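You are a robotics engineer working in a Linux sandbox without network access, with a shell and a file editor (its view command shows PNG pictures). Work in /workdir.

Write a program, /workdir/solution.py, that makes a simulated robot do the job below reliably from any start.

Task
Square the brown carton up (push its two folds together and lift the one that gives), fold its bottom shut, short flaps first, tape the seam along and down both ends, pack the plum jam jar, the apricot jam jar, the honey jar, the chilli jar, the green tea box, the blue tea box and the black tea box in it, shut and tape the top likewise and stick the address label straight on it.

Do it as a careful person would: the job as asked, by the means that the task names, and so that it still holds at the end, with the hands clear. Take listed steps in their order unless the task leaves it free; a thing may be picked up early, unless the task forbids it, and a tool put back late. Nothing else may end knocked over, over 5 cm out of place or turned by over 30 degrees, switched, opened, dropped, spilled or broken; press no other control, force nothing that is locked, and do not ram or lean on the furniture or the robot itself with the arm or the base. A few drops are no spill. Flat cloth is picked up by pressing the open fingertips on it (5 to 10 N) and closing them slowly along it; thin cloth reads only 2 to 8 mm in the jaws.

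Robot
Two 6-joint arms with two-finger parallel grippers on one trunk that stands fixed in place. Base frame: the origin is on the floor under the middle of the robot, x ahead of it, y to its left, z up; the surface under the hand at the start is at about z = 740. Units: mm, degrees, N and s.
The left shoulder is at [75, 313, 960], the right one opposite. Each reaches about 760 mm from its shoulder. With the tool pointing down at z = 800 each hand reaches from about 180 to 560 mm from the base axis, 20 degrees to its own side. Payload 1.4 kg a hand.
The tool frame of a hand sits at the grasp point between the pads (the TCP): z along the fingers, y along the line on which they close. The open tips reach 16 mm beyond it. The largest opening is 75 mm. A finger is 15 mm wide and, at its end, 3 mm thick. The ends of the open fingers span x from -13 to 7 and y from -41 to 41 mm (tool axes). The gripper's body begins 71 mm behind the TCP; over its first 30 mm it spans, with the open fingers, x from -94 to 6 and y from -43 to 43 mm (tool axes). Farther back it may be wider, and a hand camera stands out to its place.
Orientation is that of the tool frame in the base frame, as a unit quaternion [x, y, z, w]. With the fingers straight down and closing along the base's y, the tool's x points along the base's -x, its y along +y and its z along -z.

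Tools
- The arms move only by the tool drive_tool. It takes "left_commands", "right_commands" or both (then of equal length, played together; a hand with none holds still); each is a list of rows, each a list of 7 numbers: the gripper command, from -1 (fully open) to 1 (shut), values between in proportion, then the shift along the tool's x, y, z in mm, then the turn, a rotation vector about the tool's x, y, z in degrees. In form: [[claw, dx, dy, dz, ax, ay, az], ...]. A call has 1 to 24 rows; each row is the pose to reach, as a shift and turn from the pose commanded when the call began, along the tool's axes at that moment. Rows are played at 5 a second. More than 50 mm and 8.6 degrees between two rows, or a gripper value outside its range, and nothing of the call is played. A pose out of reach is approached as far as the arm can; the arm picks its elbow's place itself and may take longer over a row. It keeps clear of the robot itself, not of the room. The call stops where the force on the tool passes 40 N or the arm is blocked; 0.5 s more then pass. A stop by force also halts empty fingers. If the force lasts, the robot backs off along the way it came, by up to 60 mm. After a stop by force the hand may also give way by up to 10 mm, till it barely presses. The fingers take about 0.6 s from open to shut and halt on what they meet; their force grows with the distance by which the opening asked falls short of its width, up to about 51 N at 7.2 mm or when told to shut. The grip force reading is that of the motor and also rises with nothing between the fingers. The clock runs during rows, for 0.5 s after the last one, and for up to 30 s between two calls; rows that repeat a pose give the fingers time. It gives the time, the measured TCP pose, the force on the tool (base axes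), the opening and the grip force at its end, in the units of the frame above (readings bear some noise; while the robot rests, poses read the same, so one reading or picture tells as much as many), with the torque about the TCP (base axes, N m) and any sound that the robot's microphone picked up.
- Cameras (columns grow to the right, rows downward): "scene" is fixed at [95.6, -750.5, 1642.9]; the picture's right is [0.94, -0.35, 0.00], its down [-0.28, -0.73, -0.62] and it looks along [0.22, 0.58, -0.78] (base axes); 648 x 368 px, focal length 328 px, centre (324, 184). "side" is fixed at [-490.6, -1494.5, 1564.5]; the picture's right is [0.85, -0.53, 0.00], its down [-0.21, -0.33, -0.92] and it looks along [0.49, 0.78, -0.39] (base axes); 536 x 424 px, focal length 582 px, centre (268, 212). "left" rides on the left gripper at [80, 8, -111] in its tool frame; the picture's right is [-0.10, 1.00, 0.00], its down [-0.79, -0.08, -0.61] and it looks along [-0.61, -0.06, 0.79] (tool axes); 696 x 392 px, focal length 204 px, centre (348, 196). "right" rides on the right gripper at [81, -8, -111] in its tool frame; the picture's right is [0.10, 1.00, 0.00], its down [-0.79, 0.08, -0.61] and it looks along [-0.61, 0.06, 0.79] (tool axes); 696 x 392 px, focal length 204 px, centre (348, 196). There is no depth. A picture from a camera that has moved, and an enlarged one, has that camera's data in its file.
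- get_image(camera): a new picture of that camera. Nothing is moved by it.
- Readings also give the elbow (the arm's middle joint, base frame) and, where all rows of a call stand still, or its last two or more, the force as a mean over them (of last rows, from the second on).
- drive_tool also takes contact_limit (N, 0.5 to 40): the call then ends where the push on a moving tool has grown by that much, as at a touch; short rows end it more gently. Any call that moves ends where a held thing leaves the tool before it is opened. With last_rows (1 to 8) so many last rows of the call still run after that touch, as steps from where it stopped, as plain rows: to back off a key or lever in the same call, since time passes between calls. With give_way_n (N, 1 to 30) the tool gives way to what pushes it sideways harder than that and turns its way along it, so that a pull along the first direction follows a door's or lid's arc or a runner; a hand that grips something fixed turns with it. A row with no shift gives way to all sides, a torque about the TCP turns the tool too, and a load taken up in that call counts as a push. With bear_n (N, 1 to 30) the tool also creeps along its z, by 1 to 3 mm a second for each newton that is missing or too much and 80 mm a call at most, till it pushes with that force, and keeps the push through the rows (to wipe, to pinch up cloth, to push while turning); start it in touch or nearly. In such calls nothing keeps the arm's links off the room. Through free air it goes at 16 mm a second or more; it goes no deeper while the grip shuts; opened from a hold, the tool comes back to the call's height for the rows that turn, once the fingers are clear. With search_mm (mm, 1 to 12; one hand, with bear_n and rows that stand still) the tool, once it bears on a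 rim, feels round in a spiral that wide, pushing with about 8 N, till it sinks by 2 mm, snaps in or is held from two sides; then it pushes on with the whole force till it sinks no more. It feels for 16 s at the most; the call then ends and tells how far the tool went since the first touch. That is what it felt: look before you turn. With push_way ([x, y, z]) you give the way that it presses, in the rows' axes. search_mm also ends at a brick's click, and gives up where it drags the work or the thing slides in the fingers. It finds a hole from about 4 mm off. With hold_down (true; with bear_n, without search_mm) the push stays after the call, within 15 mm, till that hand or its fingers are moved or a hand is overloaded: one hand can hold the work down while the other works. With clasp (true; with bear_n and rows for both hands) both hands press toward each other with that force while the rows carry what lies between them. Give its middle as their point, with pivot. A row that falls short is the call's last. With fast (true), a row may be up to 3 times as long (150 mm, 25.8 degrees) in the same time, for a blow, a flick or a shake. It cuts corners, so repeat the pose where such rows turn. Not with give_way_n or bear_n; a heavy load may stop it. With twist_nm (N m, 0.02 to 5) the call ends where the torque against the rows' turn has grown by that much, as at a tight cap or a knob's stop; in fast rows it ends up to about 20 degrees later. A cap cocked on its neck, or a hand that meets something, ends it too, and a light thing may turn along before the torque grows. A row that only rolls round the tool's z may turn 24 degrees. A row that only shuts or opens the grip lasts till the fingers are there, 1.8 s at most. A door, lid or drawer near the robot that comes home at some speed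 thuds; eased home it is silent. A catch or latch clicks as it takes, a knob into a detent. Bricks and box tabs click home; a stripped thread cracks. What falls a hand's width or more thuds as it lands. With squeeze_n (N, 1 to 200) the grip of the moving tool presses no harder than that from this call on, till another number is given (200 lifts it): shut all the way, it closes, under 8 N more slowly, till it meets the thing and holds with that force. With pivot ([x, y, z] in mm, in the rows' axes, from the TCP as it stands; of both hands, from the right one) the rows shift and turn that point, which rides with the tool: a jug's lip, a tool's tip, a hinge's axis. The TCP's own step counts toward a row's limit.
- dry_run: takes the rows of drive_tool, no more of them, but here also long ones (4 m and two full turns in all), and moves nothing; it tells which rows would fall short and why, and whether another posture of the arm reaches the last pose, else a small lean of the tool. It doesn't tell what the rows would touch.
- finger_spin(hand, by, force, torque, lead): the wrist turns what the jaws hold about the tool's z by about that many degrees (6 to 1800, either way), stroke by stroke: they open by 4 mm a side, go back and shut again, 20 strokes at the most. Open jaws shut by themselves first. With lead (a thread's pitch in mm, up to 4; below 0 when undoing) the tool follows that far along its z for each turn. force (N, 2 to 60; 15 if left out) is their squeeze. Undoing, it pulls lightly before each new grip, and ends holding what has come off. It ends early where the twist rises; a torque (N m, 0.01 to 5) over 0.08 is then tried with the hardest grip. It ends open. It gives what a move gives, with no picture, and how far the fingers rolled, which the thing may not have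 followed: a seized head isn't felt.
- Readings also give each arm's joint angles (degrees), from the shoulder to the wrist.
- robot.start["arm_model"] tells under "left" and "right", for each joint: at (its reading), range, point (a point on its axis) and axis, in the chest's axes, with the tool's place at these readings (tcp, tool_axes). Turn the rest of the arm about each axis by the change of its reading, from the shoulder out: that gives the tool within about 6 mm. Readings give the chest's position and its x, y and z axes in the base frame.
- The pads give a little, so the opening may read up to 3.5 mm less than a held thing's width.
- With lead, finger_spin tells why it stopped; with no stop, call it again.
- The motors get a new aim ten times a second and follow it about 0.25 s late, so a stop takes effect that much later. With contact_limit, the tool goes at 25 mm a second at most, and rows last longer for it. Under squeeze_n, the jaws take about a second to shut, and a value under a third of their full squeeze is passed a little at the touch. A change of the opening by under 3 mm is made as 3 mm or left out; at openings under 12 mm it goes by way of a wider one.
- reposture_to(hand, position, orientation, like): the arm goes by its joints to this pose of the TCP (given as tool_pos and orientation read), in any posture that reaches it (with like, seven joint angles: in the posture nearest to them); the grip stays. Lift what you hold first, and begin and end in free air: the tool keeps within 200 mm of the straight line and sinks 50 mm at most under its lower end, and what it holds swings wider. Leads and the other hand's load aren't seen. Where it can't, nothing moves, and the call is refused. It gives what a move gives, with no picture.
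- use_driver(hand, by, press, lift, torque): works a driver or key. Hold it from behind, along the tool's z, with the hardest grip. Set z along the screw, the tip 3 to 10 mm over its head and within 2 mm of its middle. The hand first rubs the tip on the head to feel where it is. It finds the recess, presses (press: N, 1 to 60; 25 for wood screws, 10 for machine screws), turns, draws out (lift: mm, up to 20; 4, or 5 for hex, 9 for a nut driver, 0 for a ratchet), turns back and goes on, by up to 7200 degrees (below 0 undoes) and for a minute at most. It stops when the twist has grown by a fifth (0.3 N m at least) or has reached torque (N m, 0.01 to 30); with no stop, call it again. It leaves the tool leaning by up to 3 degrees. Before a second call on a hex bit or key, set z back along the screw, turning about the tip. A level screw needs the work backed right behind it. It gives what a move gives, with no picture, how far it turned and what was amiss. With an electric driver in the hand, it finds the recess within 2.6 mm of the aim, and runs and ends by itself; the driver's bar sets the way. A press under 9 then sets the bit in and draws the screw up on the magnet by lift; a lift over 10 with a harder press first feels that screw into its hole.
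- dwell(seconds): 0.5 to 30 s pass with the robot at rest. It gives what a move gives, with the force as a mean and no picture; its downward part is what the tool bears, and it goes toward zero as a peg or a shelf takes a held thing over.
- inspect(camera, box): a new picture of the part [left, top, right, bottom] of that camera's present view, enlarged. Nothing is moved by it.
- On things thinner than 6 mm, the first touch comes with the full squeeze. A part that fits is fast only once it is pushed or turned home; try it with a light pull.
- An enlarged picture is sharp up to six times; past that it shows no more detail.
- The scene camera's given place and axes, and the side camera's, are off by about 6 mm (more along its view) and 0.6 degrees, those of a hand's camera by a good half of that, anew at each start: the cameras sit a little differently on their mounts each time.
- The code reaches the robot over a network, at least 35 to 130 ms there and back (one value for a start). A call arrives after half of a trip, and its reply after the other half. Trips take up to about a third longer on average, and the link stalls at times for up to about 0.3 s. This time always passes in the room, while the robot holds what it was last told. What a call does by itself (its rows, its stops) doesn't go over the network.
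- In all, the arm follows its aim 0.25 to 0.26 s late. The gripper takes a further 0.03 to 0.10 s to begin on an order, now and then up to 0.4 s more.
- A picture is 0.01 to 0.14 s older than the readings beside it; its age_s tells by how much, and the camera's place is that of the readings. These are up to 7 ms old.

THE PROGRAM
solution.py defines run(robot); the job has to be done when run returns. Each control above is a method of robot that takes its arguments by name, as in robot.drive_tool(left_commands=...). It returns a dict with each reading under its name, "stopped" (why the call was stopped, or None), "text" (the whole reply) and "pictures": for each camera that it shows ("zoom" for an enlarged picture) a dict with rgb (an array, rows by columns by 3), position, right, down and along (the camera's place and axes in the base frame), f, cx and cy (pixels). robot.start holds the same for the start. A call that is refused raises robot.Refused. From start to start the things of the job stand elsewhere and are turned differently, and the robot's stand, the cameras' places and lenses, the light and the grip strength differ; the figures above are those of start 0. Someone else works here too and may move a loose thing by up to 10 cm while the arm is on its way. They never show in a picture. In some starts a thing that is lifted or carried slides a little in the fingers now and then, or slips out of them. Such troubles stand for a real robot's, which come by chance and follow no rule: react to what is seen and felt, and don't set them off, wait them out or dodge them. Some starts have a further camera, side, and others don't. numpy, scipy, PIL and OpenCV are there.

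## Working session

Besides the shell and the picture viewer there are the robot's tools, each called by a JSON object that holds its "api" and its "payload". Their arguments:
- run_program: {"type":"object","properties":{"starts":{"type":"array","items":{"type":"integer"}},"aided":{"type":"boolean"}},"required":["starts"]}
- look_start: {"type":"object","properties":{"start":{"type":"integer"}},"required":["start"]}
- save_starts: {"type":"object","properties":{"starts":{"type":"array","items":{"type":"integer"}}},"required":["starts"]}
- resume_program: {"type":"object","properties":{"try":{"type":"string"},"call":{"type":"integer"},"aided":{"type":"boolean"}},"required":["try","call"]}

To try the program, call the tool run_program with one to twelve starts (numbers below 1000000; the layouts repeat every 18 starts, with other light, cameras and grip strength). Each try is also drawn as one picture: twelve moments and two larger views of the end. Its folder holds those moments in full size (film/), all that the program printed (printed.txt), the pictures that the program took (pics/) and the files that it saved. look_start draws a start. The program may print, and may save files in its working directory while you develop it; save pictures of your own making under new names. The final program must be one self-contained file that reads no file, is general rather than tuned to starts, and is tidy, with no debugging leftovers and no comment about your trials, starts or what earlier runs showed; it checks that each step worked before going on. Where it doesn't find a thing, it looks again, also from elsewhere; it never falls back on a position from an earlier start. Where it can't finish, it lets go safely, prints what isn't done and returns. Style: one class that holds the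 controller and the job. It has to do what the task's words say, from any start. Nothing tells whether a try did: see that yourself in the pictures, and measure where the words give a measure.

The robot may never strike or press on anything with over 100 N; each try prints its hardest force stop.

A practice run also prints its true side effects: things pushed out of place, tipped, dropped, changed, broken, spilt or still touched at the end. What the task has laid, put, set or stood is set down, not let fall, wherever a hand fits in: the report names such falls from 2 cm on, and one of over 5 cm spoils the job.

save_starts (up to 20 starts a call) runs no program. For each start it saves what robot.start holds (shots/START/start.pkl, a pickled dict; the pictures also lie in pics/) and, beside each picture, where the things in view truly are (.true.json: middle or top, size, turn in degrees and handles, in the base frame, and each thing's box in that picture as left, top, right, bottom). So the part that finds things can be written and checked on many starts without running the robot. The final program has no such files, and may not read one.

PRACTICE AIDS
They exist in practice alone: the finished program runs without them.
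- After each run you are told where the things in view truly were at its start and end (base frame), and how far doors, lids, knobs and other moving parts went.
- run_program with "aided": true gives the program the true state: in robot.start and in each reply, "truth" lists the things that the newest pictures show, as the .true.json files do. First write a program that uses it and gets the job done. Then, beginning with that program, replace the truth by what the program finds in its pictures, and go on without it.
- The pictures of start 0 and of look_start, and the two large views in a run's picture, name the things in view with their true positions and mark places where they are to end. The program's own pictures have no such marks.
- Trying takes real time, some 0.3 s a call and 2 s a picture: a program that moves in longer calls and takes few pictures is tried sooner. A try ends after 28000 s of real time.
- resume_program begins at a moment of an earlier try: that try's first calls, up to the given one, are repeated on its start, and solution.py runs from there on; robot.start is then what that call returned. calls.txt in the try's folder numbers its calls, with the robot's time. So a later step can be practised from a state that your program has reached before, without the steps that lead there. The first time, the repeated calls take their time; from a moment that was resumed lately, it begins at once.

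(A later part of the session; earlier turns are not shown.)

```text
truly, at the end (base frame, mm): brown carton middle [342.0, -45.0, 792.0], turned 93.0 degrees; plum jam jar middle [484.0, -95.0, 778.0], turned -74.0 degrees; brown carton inside top [429.0, -41.0, 748.0], turned 93.0 degrees; apricot jam jar middle [387.0, -101.0, 778.0], turned -3.0 degrees; honey jar middle [442.0, 49.0, 778.0], turned -79.0 degrees; chilli jar middle [475.0, 14.0, 778.0], turned 77.0 degrees; green tea box middle [387.0, -48.0, 777.0], turned 3.0 degrees; blue tea box middle [475.0, -43.0, 777.0], turned 4.0 degrees; black tea box middle [422.0, 6.0, 781.0], turned -177.0 degrees; address label middle [391.0, -38.0, 845.0], turned 3.0 degrees; brown carton left top flap middle [432.0, -119.0, 839.0], turned to 89.9 degrees (shut 90.0, open 0.0); brown carton left wall middle [435.0, -162.0, 792.0], turned to 89.5 degrees (shut 90.0, open 0.0); brown carton front top flap middle [385.0, -43.0, 843.0], turned to 90.1 degrees (shut 90.0, open 0.0); brown carton right wall middle [422.0, 82.0, 792.0], turned to 89.5 degrees (shut 90.0, open 0.0); brown carton left bottom flap middle [432.0, -119.0, 745.0], turned to 89.7 degrees (shut 90.0, open 0.0); brown carton right top flap middle [425.0, 39.0, 839.0], turned to 89.9 degrees (shut 90.0, open 0.0)
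truly, parts that move: brown carton left bottom flap turns from 90 (shut) to 0 (open) degrees: 0 at the start, 0 to 136.2 on the way, 89.7 at the end; brown carton front bottom flap turns from 90 (shut) to 0 (open) degrees: 0 at the start, 0 to 90.3 on the way, 90 at the end; brown carton back bottom flap turns from 90 (shut) to 0 (open) degrees: 0 at the start, 0 to 90.3 on the way, 90 at the end; brown carton left wall turns from 90 (shut) to 0 (open) degrees: 2 at the start, 2 to 135 on the way, 89.5 at the end; brown carton right bottom flap turns from 90 (shut) to 0 (open) degrees: -0 at the start, -0 to 127.5 on the way, 89.7 at the end; brown carton back wall turns from 90 (shut) to 0 (open) degrees: 178 at the start, 84.3 to 178 on the way, 90.5 at the end; brown carton right wall turns from 90 (shut) to 0 (open) degrees: 2 at the start, 2 to 135 on the way, 89.5 at the end; brown carton back top flap turns from 90 (shut) to 0 (open) degrees: 0 at the start, -0.7 to 90.3 on the way, 90 at the end
Trying again: stopped in row 3 (right hand): the force on the tool passed its limit at 40 N (the readings are from after the stop); the commanded pose is now the measured one.
The carton is packed, taped and labelled.

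start 117: the program ran to its end; ended at 1490 s after 718 calls; force stops 0; side effects: none; picture: runs/085_start117/film.png
truly, at the start (base frame, mm): brown carton middle [394.0, 58.0, 742.0], turned -81.0 degrees; plum jam jar middle [442.0, 315.0, 771.0], turned -98.0 degrees; brown carton inside top [350.0, 51.0, 828.0], turned -81.0 degrees; apricot jam jar middle [352.0, 262.0, 771.0], turned 178.0 degrees; honey jar middle [725.0, 286.0, 771.0], turned -7.0 degrees; chilli jar middle [485.0, 451.0, 771.0], turned -124.0 degrees; green tea box middle [628.0, 154.0, 774.0], turned -4.0 degrees; blue tea box middle [588.0, 372.0, 774.0], turned 74.0 degrees; black tea box middle [351.0, 364.0, 774.0], turned 4.0 degrees; address label middle [540.0, -483.0, 815.0], turned -63.0 degrees; brown carton front bottom flap middle [301.0, 43.0, 742.0], turned to 0.0 degrees (shut 90.0, open 0.0); brown carton back bottom flap middle [328.0, -124.0, 752.0], turned to 0.0 degrees (shut 90.0, open 0.0); brown carton left bottom flap middle [300.0, 79.0, 749.0], turned to 0.0 degrees (shut 90.0, open 0.0); brown carton right bottom flap middle [337.0, -158.0, 745.0], turned to -0.0 degrees (shut 90.0, open 0.0); brown carton back wall middle [421.0, -110.0, 752.0], turned to 178.0 degrees (shut 90.0, open 0.0); brown carton left wall middle [389.0, 93.0, 749.0], turned to 2.0 degrees (shut 90.0, open 0.0)
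truly, at the end (base frame, mm): brown carton middle [351.0, -52.0, 792.0], turned 93.0 degrees; plum jam jar middle [491.0, -98.0, 778.0], turned 167.0 degrees; brown carton inside top [438.0, -49.0, 748.0], turned 93.0 degrees; apricot jam jar middle [389.0, -106.0, 778.0], turned -101.0 degrees; honey jar middle [481.0, 13.0, 778.0], turned 2.0 degrees; chilli jar middle [437.0, 43.0, 778.0], turned -127.0 degrees; green tea box middle [388.0, -1.0, 781.0], turned -177.0 degrees; blue tea box middle [390.0, -55.0, 777.0], turned -177.0 degrees; black tea box middle [490.0, -47.0, 777.0], turned -177.0 degrees; address label middle [393.0, -46.0, 845.0], turned 3.0 degrees; brown carton left top flap middle [441.0, -125.0, 839.0], turned to 89.8 degrees (shut 90.0, open 0.0); brown carton left wall middle [444.0, -168.0, 792.0], turned to 88.5 degrees (shut 90.0, open 0.0); red tape gun middle [475.0, -299.0, 769.0], turned 1.0 degrees; brown carton front top flap middle [395.0, -51.0, 843.0], turned to 90.1 degrees (shut 90.0, open 0.0); brown carton left bottom flap middle [441.0, -125.0, 745.0], turned to 89.7 degrees (shut 90.0, open 0.0); brown carton right wall middle [433.0, 75.0, 792.0], turned to 88.5 degrees (shut 90.0, open 0.0)
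truly, parts that move: brown carton front bottom flap turns from 90 (shut) to 0 (open) degrees: 0 at the start, 0 to 90.3 on the way, 90 at the end; brown carton back bottom flap turns from 90 (shut) to 0 (open) degrees: 0 at the start, 0 to 90.3 on the way, 90 at the end; brown carton left bottom flap turns from 90 (shut) to 0 (open) degrees: 0 at the start, -0.1 to 136.1 on the way, 89.7 at the end; brown carton right bottom flap turns from 90 (shut) to 0 (open) degrees: -0 at the start, -0.4 to 128.1 on the way, 89.7 at the end; brown carton back wall turns from 90 (shut) to 0 (open) degrees: 178 at the start, 81.7 to 178 on the way, 91.5 at the end; brown carton left wall turns from 90 (shut) to 0 (open) degrees: 2 at the start, 2 to 135 on the way, 88.5 at the end; brown carton right wall turns from 90 (shut) to 0 (open) degrees: 2 at the start, 2 to 135 on the way, 88.5 at the end; brown carton back top flap turns from 90 (shut) to 0 (open) degrees: 0 at the start, -0.8 to 90.3 on the way, 90 at the end
Trying again: a good is not as it was.
The carton is packed, taped and labelled.

start 118: the program ran to its end; ended at 1523 s after 743 calls; force stops 0; side effects: none; picture: runs/085_start118/film.png
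truly, at the start (base frame, mm): brown carton middle [493.0, 128.0, 742.0], turned -104.0 degrees; plum jam jar middle [373.0, 320.0, 771.0], turned -142.0 degrees; brown carton inside top [449.0, 139.0, 828.0], turned -104.0 degrees; apricot jam jar middle [401.0, 516.0, 771.0], turned -115.0 degrees; honey jar middle [674.0, 235.0, 771.0], turned -27.0 degrees; chilli jar middle [374.0, 409.0, 771.0], turned -65.0 degrees; green tea box middle [749.0, 303.0, 774.0], turned -2.0 degrees; blue tea box middle [610.0, 432.0, 774.0], turned 28.0 degrees; black tea box middle [471.0, 311.0, 774.0], turned 103.0 degrees; address label middle [561.0, -427.0, 815.0], turned -99.0 degrees; brown carton back bottom flap middle [361.0, -14.0, 752.0], turned to 0.0 degrees (shut 90.0, open 0.0); brown carton right bottom flap middle [356.0, -50.0, 745.0], turned to -0.0 degrees (shut 90.0, open 0.0); brown carton left bottom flap middle [414.0, 184.0, 749.0], turned to 0.0 degrees (shut 90.0, open 0.0); brown carton back wall middle [452.0, -37.0, 752.0], turned to 178.0 degrees (shut 90.0, open 0.0); brown carton front bottom flap middle [402.0, 150.0, 742.0], turned to 0.0 degrees (shut 90.0, open 0.0); brown carton left wall middle [501.0, 162.0, 749.0], turned to 2.0 degrees (shut 90.0, open 0.0)
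truly, at the end (base frame, mm): brown carton middle [332.0, -29.0, 792.0], turned 92.0 degrees; plum jam jar middle [466.0, 34.0, 778.0], turned 40.0 degrees; brown carton inside top [419.0, -27.0, 748.0], turned 92.0 degrees; apricot jam jar middle [422.0, 60.0, 778.0], turned -123.0 degrees; honey jar middle [372.0, -85.0, 778.0], turned -12.0 degrees; chilli jar middle [473.0, -80.0, 778.0], turned 19.0 degrees; green tea box middle [374.0, 26.0, 781.0], turned 1.0 degrees; blue tea box middle [376.0, -26.0, 777.0], turned 1.0 degrees; black tea box middle [464.0, -26.0, 777.0], turned -178.0 degrees; address label middle [379.0, -25.0, 845.0], turned 2.0 degrees; brown carton left top flap middle [421.0, -104.0, 839.0], turned to 89.8 degrees (shut 90.0, open 0.0); brown carton left wall middle [422.0, -147.0, 792.0], turned to 89.2 degrees (shut 90.0, open 0.0); red tape gun middle [444.0, -250.0, 769.0], turned -3.0 degrees; brown carton right wall middle [415.0, 96.0, 792.0], turned to 89.2 degrees (shut 90.0, open 0.0); brown carton right top flap middle [417.0, 53.0, 839.0], turned to 89.8 degrees (shut 90.0, open 0.0); brown carton front top flap middle [375.0, -28.0, 843.0], turned to 90.1 degrees (shut 90.0, open 0.0)
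truly, parts that move: brown carton back bottom flap turns from 90 (shut) to 0 (open) degrees: 0 at the start, 0 to 90.3 on the way, 90 at the end; brown carton right bottom flap turns from 90 (shut) to 0 (open) degrees: -0 at the start, -0 to 128.3 on the way, 89.7 at the end; brown carton left bottom flap turns from 90 (shut) to 0 (open) degrees: 0 at the start, -0.4 to 135.1 on the way, 89.7 at the end; brown carton back wall turns from 90 (shut) to 0 (open) degrees: 178 at the start, 45 to 178 on the way, 90.8 at the end; brown carton front bottom flap turns from 90 (shut) to 0 (open) degrees: 0 at the start, 0 to 90.3 on the way, 90 at the end; brown carton left wall turns from 90 (shut) to 0 (open) degrees: 2 at the start, 2 to 135 on the way, 89.2 at the end; brown carton right wall turns from 90 (shut) to 0 (open) degrees: 2 at the start, 2 to 135 on the way, 89.2 at the end; brown carton back top flap turns from 90 (shut) to 0 (open) degrees: 0 at the start, -1.2 to 90.2 on the way, 89.9 at the end
The carton is packed, taped and labelled.

start 119: the program ran to its end; ended at 1408 s after 661 calls; force stops 1, the hardest at 40 N; side effects: none; picture: runs/085_start119/film.png
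truly, at the start (base frame, mm): brown carton middle [363.0, 70.0, 742.0], turned -90.0 degrees; plum jam jar middle [265.0, 231.0, 771.0], turned 84.0 degrees; brown carton inside top [318.0, 70.0, 828.0], turned -90.0 degrees; apricot jam jar middle [247.0, 410.0, 771.0], turned -60.0 degrees; honey jar middle [244.0, 335.0, 771.0], turned 79.0 degrees; chilli jar middle [457.0, 430.0, 771.0], turned -53.0 degrees; green tea box middle [403.0, 331.0, 774.0], turned 124.0 degrees; blue tea box middle [482.0, 348.0, 774.0], turned 44.0 degrees; black tea box middle [575.0, 246.0, 774.0], turned 152.0 degrees; address label middle [413.0, -455.0, 815.0], turned -90.0 degrees; brown carton front bottom flap middle [269.0, 70.0, 742.0], turned to 0.0 degrees (shut 90.0, open 0.0); brown carton left bottom flap middle [273.0, 105.0, 749.0], turned to 0.0 degrees (shut 90.0, open 0.0); brown carton back bottom flap middle [269.0, -100.0, 752.0], turned to 0.0 degrees (shut 90.0, open 0.0); brown carton left wall middle [363.0, 105.0, 749.0], turned to 2.0 degrees (shut 90.0, open 0.0); brown carton back wall middle [363.0, -100.0, 752.0], turned to 178.0 degrees (shut 90.0, open 0.0); brown carton front top flap middle [457.0, 70.0, 742.0], turned to 0.0 degrees (shut 90.0, open 0.0)
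truly, at the end (base frame, mm): brown carton middle [340.0, -57.0, 792.0], turned 92.0 degrees; plum jam jar middle [483.0, -109.0, 778.0], turned -123.0 degrees; brown carton inside top [427.0, -55.0, 748.0], turned 92.0 degrees; apricot jam jar middle [427.0, 33.0, 778.0], turned 156.0 degrees; honey jar middle [482.0, 1.0, 778.0], turned -70.0 degrees; chilli jar middle [383.0, -115.0, 778.0], turned -173.0 degrees; green tea box middle [379.0, -63.0, 777.0], turned -179.0 degrees; blue tea box middle [473.0, -57.0, 777.0], turned -177.0 degrees; black tea box middle [384.0, -7.0, 781.0], turned 1.0 degrees; address label middle [386.0, -58.0, 845.0], turned 3.0 degrees; red tape gun middle [376.0, -314.0, 769.0], turned -1.0 degrees; brown carton left top flap middle [428.0, -132.0, 839.0], turned to 89.8 degrees (shut 90.0, open 0.0); brown carton left wall middle [430.0, -175.0, 792.0], turned to 89.1 degrees (shut 90.0, open 0.0); label feeder middle [439.0, -455.0, 777.0], turned -90.0 degrees; brown carton front top flap middle [383.0, -56.0, 843.0], turned to 90.1 degrees (shut 90.0, open 0.0); brown carton left bottom flap middle [428.0, -132.0, 745.0], turned to 89.7 degrees (shut 90.0, open 0.0)
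truly, parts that move: brown carton front bottom flap turns from 90 (shut) to 0 (open) degrees: 0 at the start, 0 to 90.3 on the way, 90 at the end; brown carton left bottom flap turns from 90 (shut) to 0 (open) degrees: 0 at the start, 0 to 133.1 on the way, 89.7 at the end; brown carton back bottom flap turns from 90 (shut) to 0 (open) degrees: 0 at the start, 0 to 90.3 on the way, 90 at the end; brown carton left wall turns from 90 (shut) to 0 (open) degrees: 2 at the start, 2 to 135 on the way, 89.1 at the end; brown carton back wall turns from 90 (shut) to 0 (open) degrees: 178 at the start, 45 to 178 on the way, 90.9 at the end; brown carton front top flap turns from 90 (shut) to 0 (open) degrees: 0 at the start, 0 to 90.3 on the way, 90.1 at the end; brown carton right bottom flap turns from 90 (shut) to 0 (open) degrees: -0 at the start, -0 to 127.6 on the way, 89.9 at the end; brown carton right wall turns from 90 (shut) to 0 (open) degrees: 2 at the start, 2 to 135 on the way, 89.1 at the end
Trying again: stopped in row 1 (right hand): the force on the tool passed its limit at 40 N (the readings are from after the stop); the commanded pose is now the measured one.
The carton is packed, taped and labelled.
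```

```bash
cd /workdir; ls runs/085_start113 runs/085_start113/film; head -c 600 runs/085_start113/calls.txt; echo; grep -n -i -E "stopped|rip" runs/085_start113/calls.txt | cut -c1-150 | head -40; sed -n 76,167p src/h_tape.py
```

```text
runs/085_start113:
calls.txt
film
film.png
pics
printed.txt
solution.py

runs/085_start113/film:
00_0s.png
01_52s.png
02_105s.png
03_184s.png
04_293s.png
05_498s.png
06_684s.png
07_892s.png
08_1101s.png
09_1355s.png
10_1675s.png
11_1984s.png
1 4.2 s drive_tool
2 4.3 s get_image
3 4.4 s get_image
4 8.2 s drive_tool
5 8.2 s get_image
6 11.2 s drive_tool
7 11.3 s get_image
8 14.3 s drive_tool
9 14.3 s get_image
10 17.5 s drive_tool
11 17.6 s get_image
12 20.2 s drive_tool
13 20.2 s get_image
14 25.1 s drive_tool
15 25.1 s get_image
16 30.6 s drive_tool
17 33.9 s drive_tool
18 34.0 s get_image
19 36.2 s drive_tool
20 36.2 s get_image
21 38.6 s drive_tool
22 38.7 s get_image
23 41.3 s drive_tool
24 41.4 s get_image
25 47.0 s drive_tool
26 48.2 s drive_tool
27 48.2 s get_image
28 52.3 s drive_tool
29 52.3 s get_image
30 57.8 s drive_too

        def grip(x):
            return Pose(gun.grip.p + x[:3], Rotation.from_rotvec(x[3:], degrees=True).as_matrix() @ gun.grip.R)

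        def shape(x):
            return [(GUN_ROLL - grip(x).p) @ grip(x).R @ hand.R.T + hand.p]

        best = max((fit([view], "tape", shape, vec(0, 0, 0, 0, pitch, 0), (5, 3, 5, 2, 7, 2), reaches=(22, 14, 8, 4, 3))
                    for pitch in (0, -7, 7)), key=lambda one: one.support)
        if best.support < .55:
            raise RuntimeError("the tape gun doesn't lie right in the hand")
        self.note_grip(grip(best.x))

    def note_grip(self, grip):
        self.gun.grip = grip
        self.carry(self.right, np.c_[(GUN_BALLS[:, :3] - grip.p) @ grip.R, GUN_BALLS[:, 3]], GUN_WEIGHT,
                   (GUN_CENTRE - grip.p) @ grip.R, (ROLLER - grip.p) @ grip.R)

    def roll(self, *stages, **options):
        self.work(right=[rolling(self.gun.grip, *stage) for stage in stages], **{"step": 8, "hold": 1, **options})

    def start_tape(self, height):
        """Take the gun and roll it up the right end wall, till the tape is heard to run."""
        self.park_gun()
        self.take_gun(TAPING_GRIP)
        self.site, roller = (self.carton.x, height), self.right.point
        self.approach(right=rolling(self.gun.grip, -200, 50, 85), step=20, hold=3, above=20)
        self.check_grip()
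        if length(self.right.point - roller) > 20:
            raise RuntimeError("the tape gun has turned in the fingers")
        self.roll((-175, -20, 92), (-150, -46, 94), step=20, settle=2)
        self.ripped = False
        self.roll((-130, -46, 94), (-130, -46, 94, 6.5 * Y), (-130, -46, 94, 6.5 * Y), (-130, -10, 94, 6.5 * Y))
        if not self.ripped:
            self.roll((-150, -10, 94), (-190, 20, 88), step=20)
            raise RuntimeError("the tape doesn't take on the wall")

    def tape(self, height):
        """Roll the tape up one end wall, along the seam and down the other, and cut it there."""
        arm, gun, roll = self.right, self.gun, self.roll

        def roller():
            p, R = self.pose(arm)[:2]
            return (p + R @ arm.point - (*self.carton.x[:2], TABLE + height)) @ rot(Z, self.carton.x[2])

        self.attempt(self.start_tape, [arm], height)
        for z in range(-5, 40, 5):
            roll((-130, z, 94, 2 * Y))
            if roller()[1] > -119:
                break
        roll((-112, 16, 92), (-110, 14, 92, -6.5 * Z), step=6)
        roll((-60, 14, 86, -8 * Z), (-15, 14, 84, -10 * Z))
        self.work([sweeping(FAR, 90), sweeping(FAR, 90, 0, 25), moved(anchoring(30), 25 * Y), anchoring(10)])
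        self.work([anchoring(0), anchoring(0, 15)], step=8, hold=1)
        roll((60, 14, 62, -8 * Z), (108, 14, 45, -6.5 * Z), turn=3)
        roll((112, 14, 42), (130, 14, 42), (138, 0, 42), (134, -10, 42))
        roll((131, -10, 42, -6.5 * Y), (131, -10, 42, -6.5 * Y), (131, -46, 40, -6.5 * Y))
        roll((131, -46, 58, -3 * Y), turn=3)
        roll((140, -50, 58), (180, -50, 58))
        roll((180, 50, 62), (60, 50, 80), (-170, 50, 90), step=20, hold=3)
        self.check_hold(arm)
        with suppress(RuntimeError):
            self.check_grip()
        self.work([anchoring(0), anchoring(40)])
        self.carton.maybe = [(carton_at(self.carton.x, 0, FLAP_STAGES[3]), self.carton.stance)]
        self.rest(self.left)
        self.lay_gun(gun.x)

    def check_tape(self, height):
        """Look from both ends for the strip: all along the seam, and down both end walls."""
        carton, views = self.carton, []
        spots = [(vec(0, y, height + 2), Z) for y in range(-100, 101, 25)]
        spots += [(vec(0, end * 123.5, height - down), end * Y) for end in (-1, 1) for down in (12, 28)]

        def shows(view, point, normal):
            points = place([point + np.outer((-45, -9, 9, 45), X)], carton.x)[0]
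            pixels = project(view, points)
            red, _, blue = sample(view.colour, pixels).T + .01
            brighter, bluer = (values[1:3].sum() / values[::3].sum() for values in (red, blue / red))
            facing = unit(view.p - points[1]) @ rot(Z, carton.x[2]) @ normal > .15
            return facing and not sample(view.hidden, pixels, 1.0).any() and brighter - bluer > .13

        for count in (1, 2):
            for arm in (self.right, self.left):
                target, end = place([vec(0, -80 * arm.side, height - 10)], carton.x)[0], carton.x[2] - 90 * arm.side
                views += self.photos(arm, target, 280, count, rises=(30, 55), turns=(end - 46, end - 10), squint=45)
                self.rest(arm)
            self.find_carton(*self.arms, views=views)
            bare = [normal for point, normal in spots if not any(shows(view, point, normal) for view in views)]
            if len(bare) < 2 and all(normal is Z for normal in bare) and carton.x[6:].min() > 75:
                return
        raise RuntimeError("the tape is not all on")
```

View /workdir/runs/085_start113/film.png

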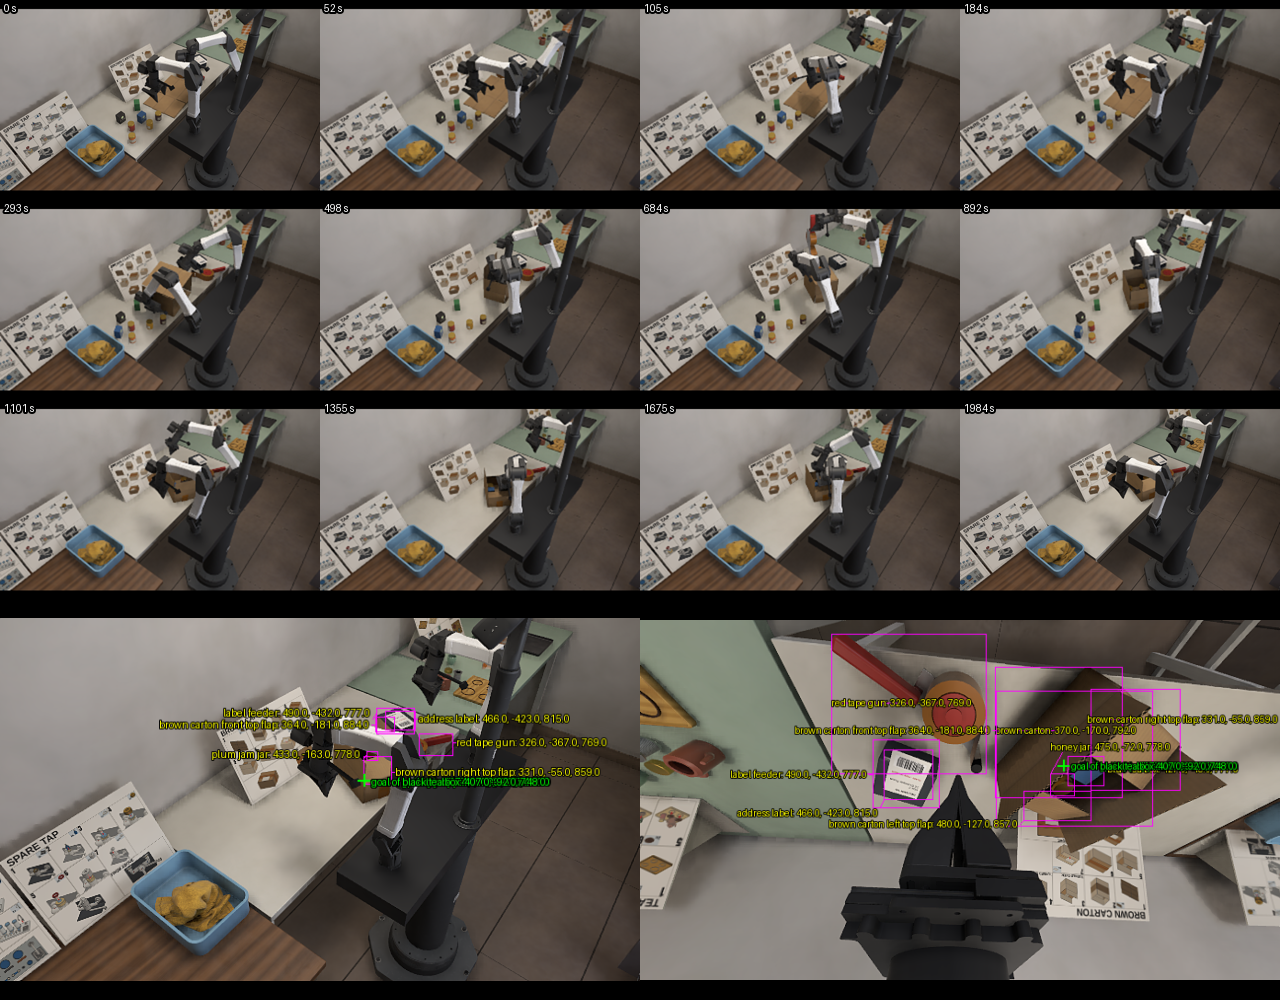

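View /workdir/runs/085_start114/film.png

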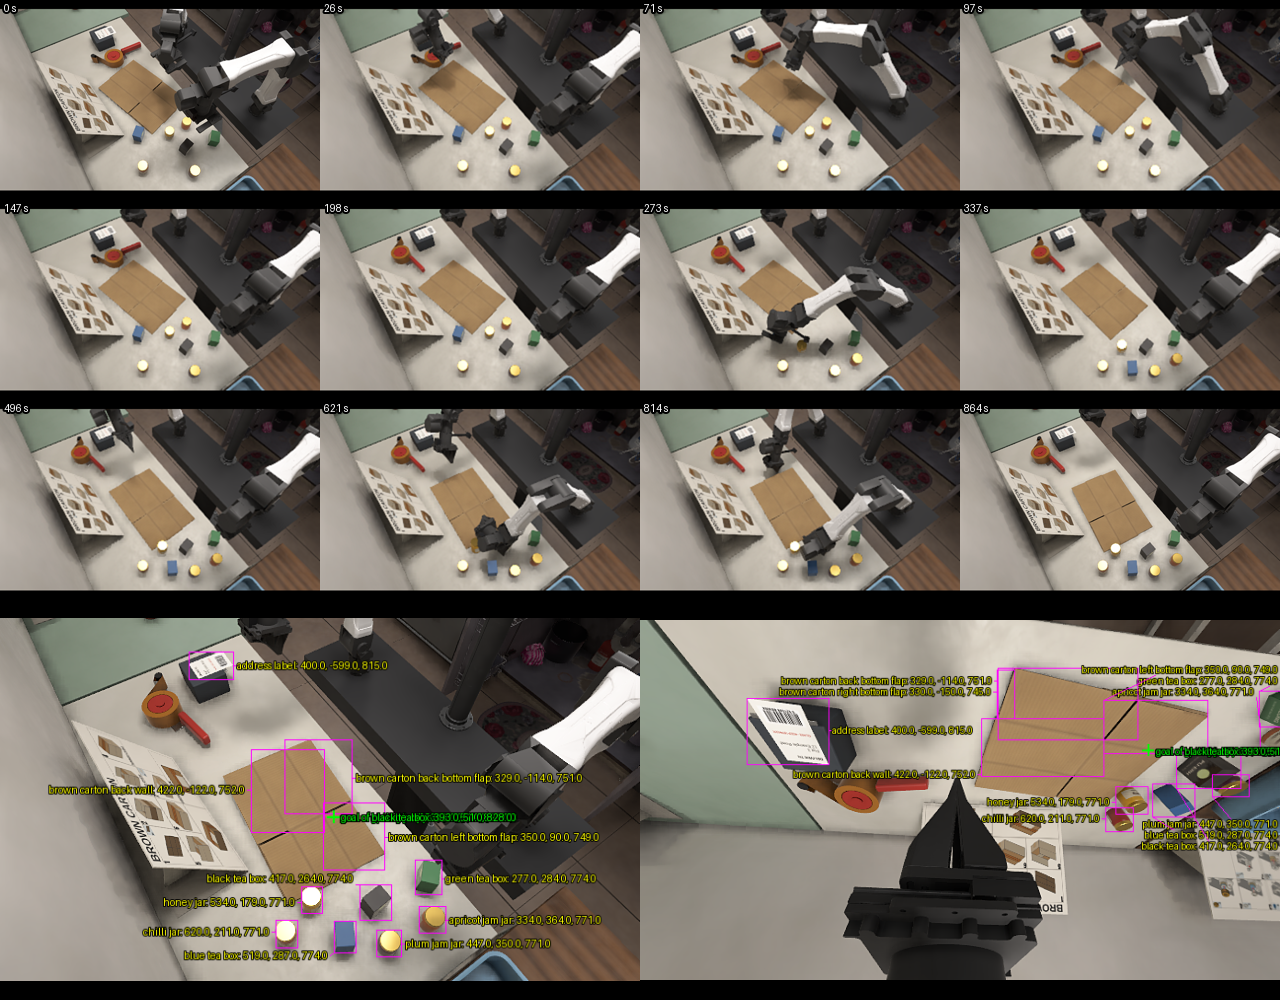

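```bash
cd /workdir; cat tools/mon.py; awk '{printf "%s:%s%s ", $1, int($2), ($4=="drive_tool"?"":substr($4,1,3))}' runs/085_start113/calls.txt | tr ' ' '\n' | grep -E "dwe|rep" | tr '\n' ' '; echo; ls runs/085_start113/pics | grep png | wc -l; python tools/mon.py 085_start113 1050 1984 30
```

```text
"""mon.py RUN_startN t0 t1 [max] : montage of the program's pictures between two times"""
import sys, glob, os
from PIL import Image, ImageDraw
d=glob.glob(f'/workdir/runs/{sys.argv[1]}*')[0]; t0,t1=map(float,sys.argv[2:4]); mx=int(sys.argv[4]) if len(sys.argv)>4 else 12
calls=[l.split() for l in open(d+'/calls.txt')]
shots=[(int(c[0]),float(c[1])) for c in calls if c[3]=='get_image']
pics=sorted((f for f in glob.glob(d+'/pics/*.png') if not os.path.basename(f).startswith('000')), key=lambda f:int(os.path.basename(f).split('_')[0]))
print(len(shots),len(pics))
sel=[(n,t,f) for (n,t),f in zip(shots,pics) if t0<=t<=t1][:mx]
cols=3 if len(sel)<=9 else 4; w=1560//cols; h=w*392//696
W=Image.new('RGB',(cols*w,(len(sel)+cols-1)//cols*h))
for k,(n,t,f) in enumerate(sel):
    im=Image.open(f).convert('RGB').resize((w,h),Image.LANCZOS); ImageDraw.Draw(im).text((4,4),f'{n} {t:.0f}s {os.path.basename(f)}',fill='yellow'); W.paste(im,(k%cols*w,k//cols*h))
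W.save('/workdir/view/a.png')
print(' '.join(f'{c[0]}:{float(c[1]):.0f}{c[3][0] if c[3][:2]!="dr" else ""}' for c in calls if t0<=float(c[1])<=t1))
151:333dwe 225:497dwe 263:581dwe 554:1132dwe 597:1216rep 627:1275rep 657:1333rep 685:1390rep 714:1448rep 716:1450rep 757:1549dwe 776:1589rep 778:1592rep 780:1594rep 811:1675dwe 829:1714rep 831:1717rep 833:1720rep 865:1801dwe 884:1842rep 886:1844rep 888:1847rep 920:1929dwe 939:1970rep 941:1972rep 943:1975rep 
118
114 114
517:1051 518:1052 519:1052g 520:1055 521:1058 522:1059 523:1060 524:1061 525:1062 526:1063 527:1065 528:1067 529:1070 530:1072 531:1074 532:1075 533:1076 534:1077 535:1078 536:1079 537:1082 538:1083 539:1084 540:1086 541:1087 542:1089 543:1089g 544:1092 545:1095 546:1095g 547:1097 548:1101 549:1105 550:1106 551:1107 552:1110 553:1112 554:1132d 555:1134 556:1135 557:1136 558:1138 559:1139 560:1142 561:1145 562:1147 563:1148 564:1151 565:1155 566:1157 567:1158 568:1159 569:1162 570:1166 571:1166 572:1172 573:1173 574:1176 575:1178 576:1178g 577:1183 578:1183g 579:1187 580:1187g 581:1188 582:1189 583:1190 584:1191 585:1193 586:1194 587:1195 588:1200 589:1205 590:1205g 591:1207 592:1208 593:1211 594:1213 595:1214 596:1216 597:1216r 598:1222 599:1227 600:1228 601:1228 602:1230 603:1231 604:1232 605:1233 606:1239 607:1244 608:1245 609:1245g 610:1246 611:1247 612:1248 613:1249 614:1250 615:1251 616:1252 617:1258 618:1262 619:1262g 620:1264 621:1266 622:1266 623:1270 624:1272 625:1273 626:1274 627:1275r 628:1281 629:1285 630:1286 631:1286 632:1288 633:1289 634:1290 635:1291 636:1297 637:1302 638:1303 639:1303g 640:1304 641:1305 642:1307 643:1308 644:1309 645:1310 646:1311 647:1316 648:1321 649:1321g 650:1323 651:1324 652:1325 653:1329 654:1331 655:1332 656:1333 657:1334r 658:1339 659:1343 660:1344 661:1346 662:1347 663:1348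 664:1349 665:1354 666:1360 667:1361 668:1361g 669:1362 670:1363 671:1364 672:1365 673:1366 674:1367 675:1368 676:1374 677:1378 678:1379g 679:1381 680:1382 681:1385 682:1387 683:1388 684:1389 685:1390r 686:1396 687:1400 688:1400 689:1402 690:1403 691:1404 692:1405 693:1406 694:1412 695:1417 696:1418 697:1418g 698:1419 699:1420 700:1422 701:1422 702:1424 703:1424 704:1426 705:1431 706:1436 707:1436g 708:1438 709:1439 710:1440 711:1444 712:1445 713:1448 714:1449r 715:1450 716:1451r 717:1456 718:1461 719:1462 720:1463 721:1465 722:1466 723:1467 724:1468 725:1473 726:1478 727:1479 728:1482 729:1482g 730:1484 731:1486 732:1486g 733:1489 734:1492 735:1493 736:1494 737:1495 738:1496 739:1497 740:1499 741:1500 742:1501 743:1503 744:1504 745:1506 746:1506g 747:1510 748:1512 749:1512g 750:1514 751:1518 752:1522 753:1523 754:1524 755:1527 756:1529 757:1550d 758:1551 759:1552 760:1554 761:1556 762:1557 763:1560 764:1562 765:1564 766:1565 767:1568 768:1572 769:1574 770:1575 771:1576 772:1579 773:1582 774:1583 775:1589 776:1590r 777:1591 778:1592r 779:1594 780:1595r 781:1600 782:1603 783:1606 784:1606g 785:1609 786:1612 787:1612g 788:1614 789:1619 790:1619 791:1620 792:1622 793:1623 794:1624 795:1625 796:1626 797:1628 798:1630 799:1631 800:1633 801:1633g 802:1636 803:1638 804:1638g 805:1641 806:1645 807:1648 808:1650 809:1653 810:1654 811:1675d 812:1677 813:1678 814:1679 815:1681 816:1684 817:1687 818:1688 819:1690 820:1693 821:1697 822:1699 823:1700 824:1701 825:1704 826:1707 827:1708 828:1714 829:1715r 830:1716 831:1717r 832:1719 833:1720r 834:1725 835:1728 836:1731 837:1731g 838:1734 839:1737 840:1737g 841:1740 842:1744 843:1745 844:1746 845:1747 846:1749 847:1749 848:1751 849:1752 850:1753 851:1756 852:1757 853:1758 854:1758g 855:1762 856:1764 857:1764g 858:1766 859:1770 860:1774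 861:1775 862:1776 863:1779 864:1781 865:1802d 866:1803 867:1805 868:1806 869:1808 870:1809 871:1812 872:1814 873:1816 874:1817 875:1820 876:1825 877:1826 878:1828 879:1828 880:1831 881:1835 882:1836 883:1842 884:1842r 885:1844 886:1845r 887:1847 888:1848r 889:1852 890:1856 891:1859 892:1859g 893:1862 894:1865 895:1865g 896:1868 897:1873 898:1873 899:1874 900:1876 901:1876 902:1877 903:1879 904:1880 905:1881 906:1883 907:1884 908:1886 909:1886g 910:1890 911:1892 912:1892g 913:1894 914:1898 915:1902 916:1903 917:1904 918:1907 919:1909 920:1929d 921:1931 922:1932 923:1934 924:1936 925:1936 926:1939 927:1942 928:1944 929:1944 930:1948 931:1952 932:1954 933:1955 934:1956 935:1959 936:1963 937:1964 938:1969 939:1970r 940:1972 941:1972r 942:1975 943:1976r 944:1980 945:1984
```

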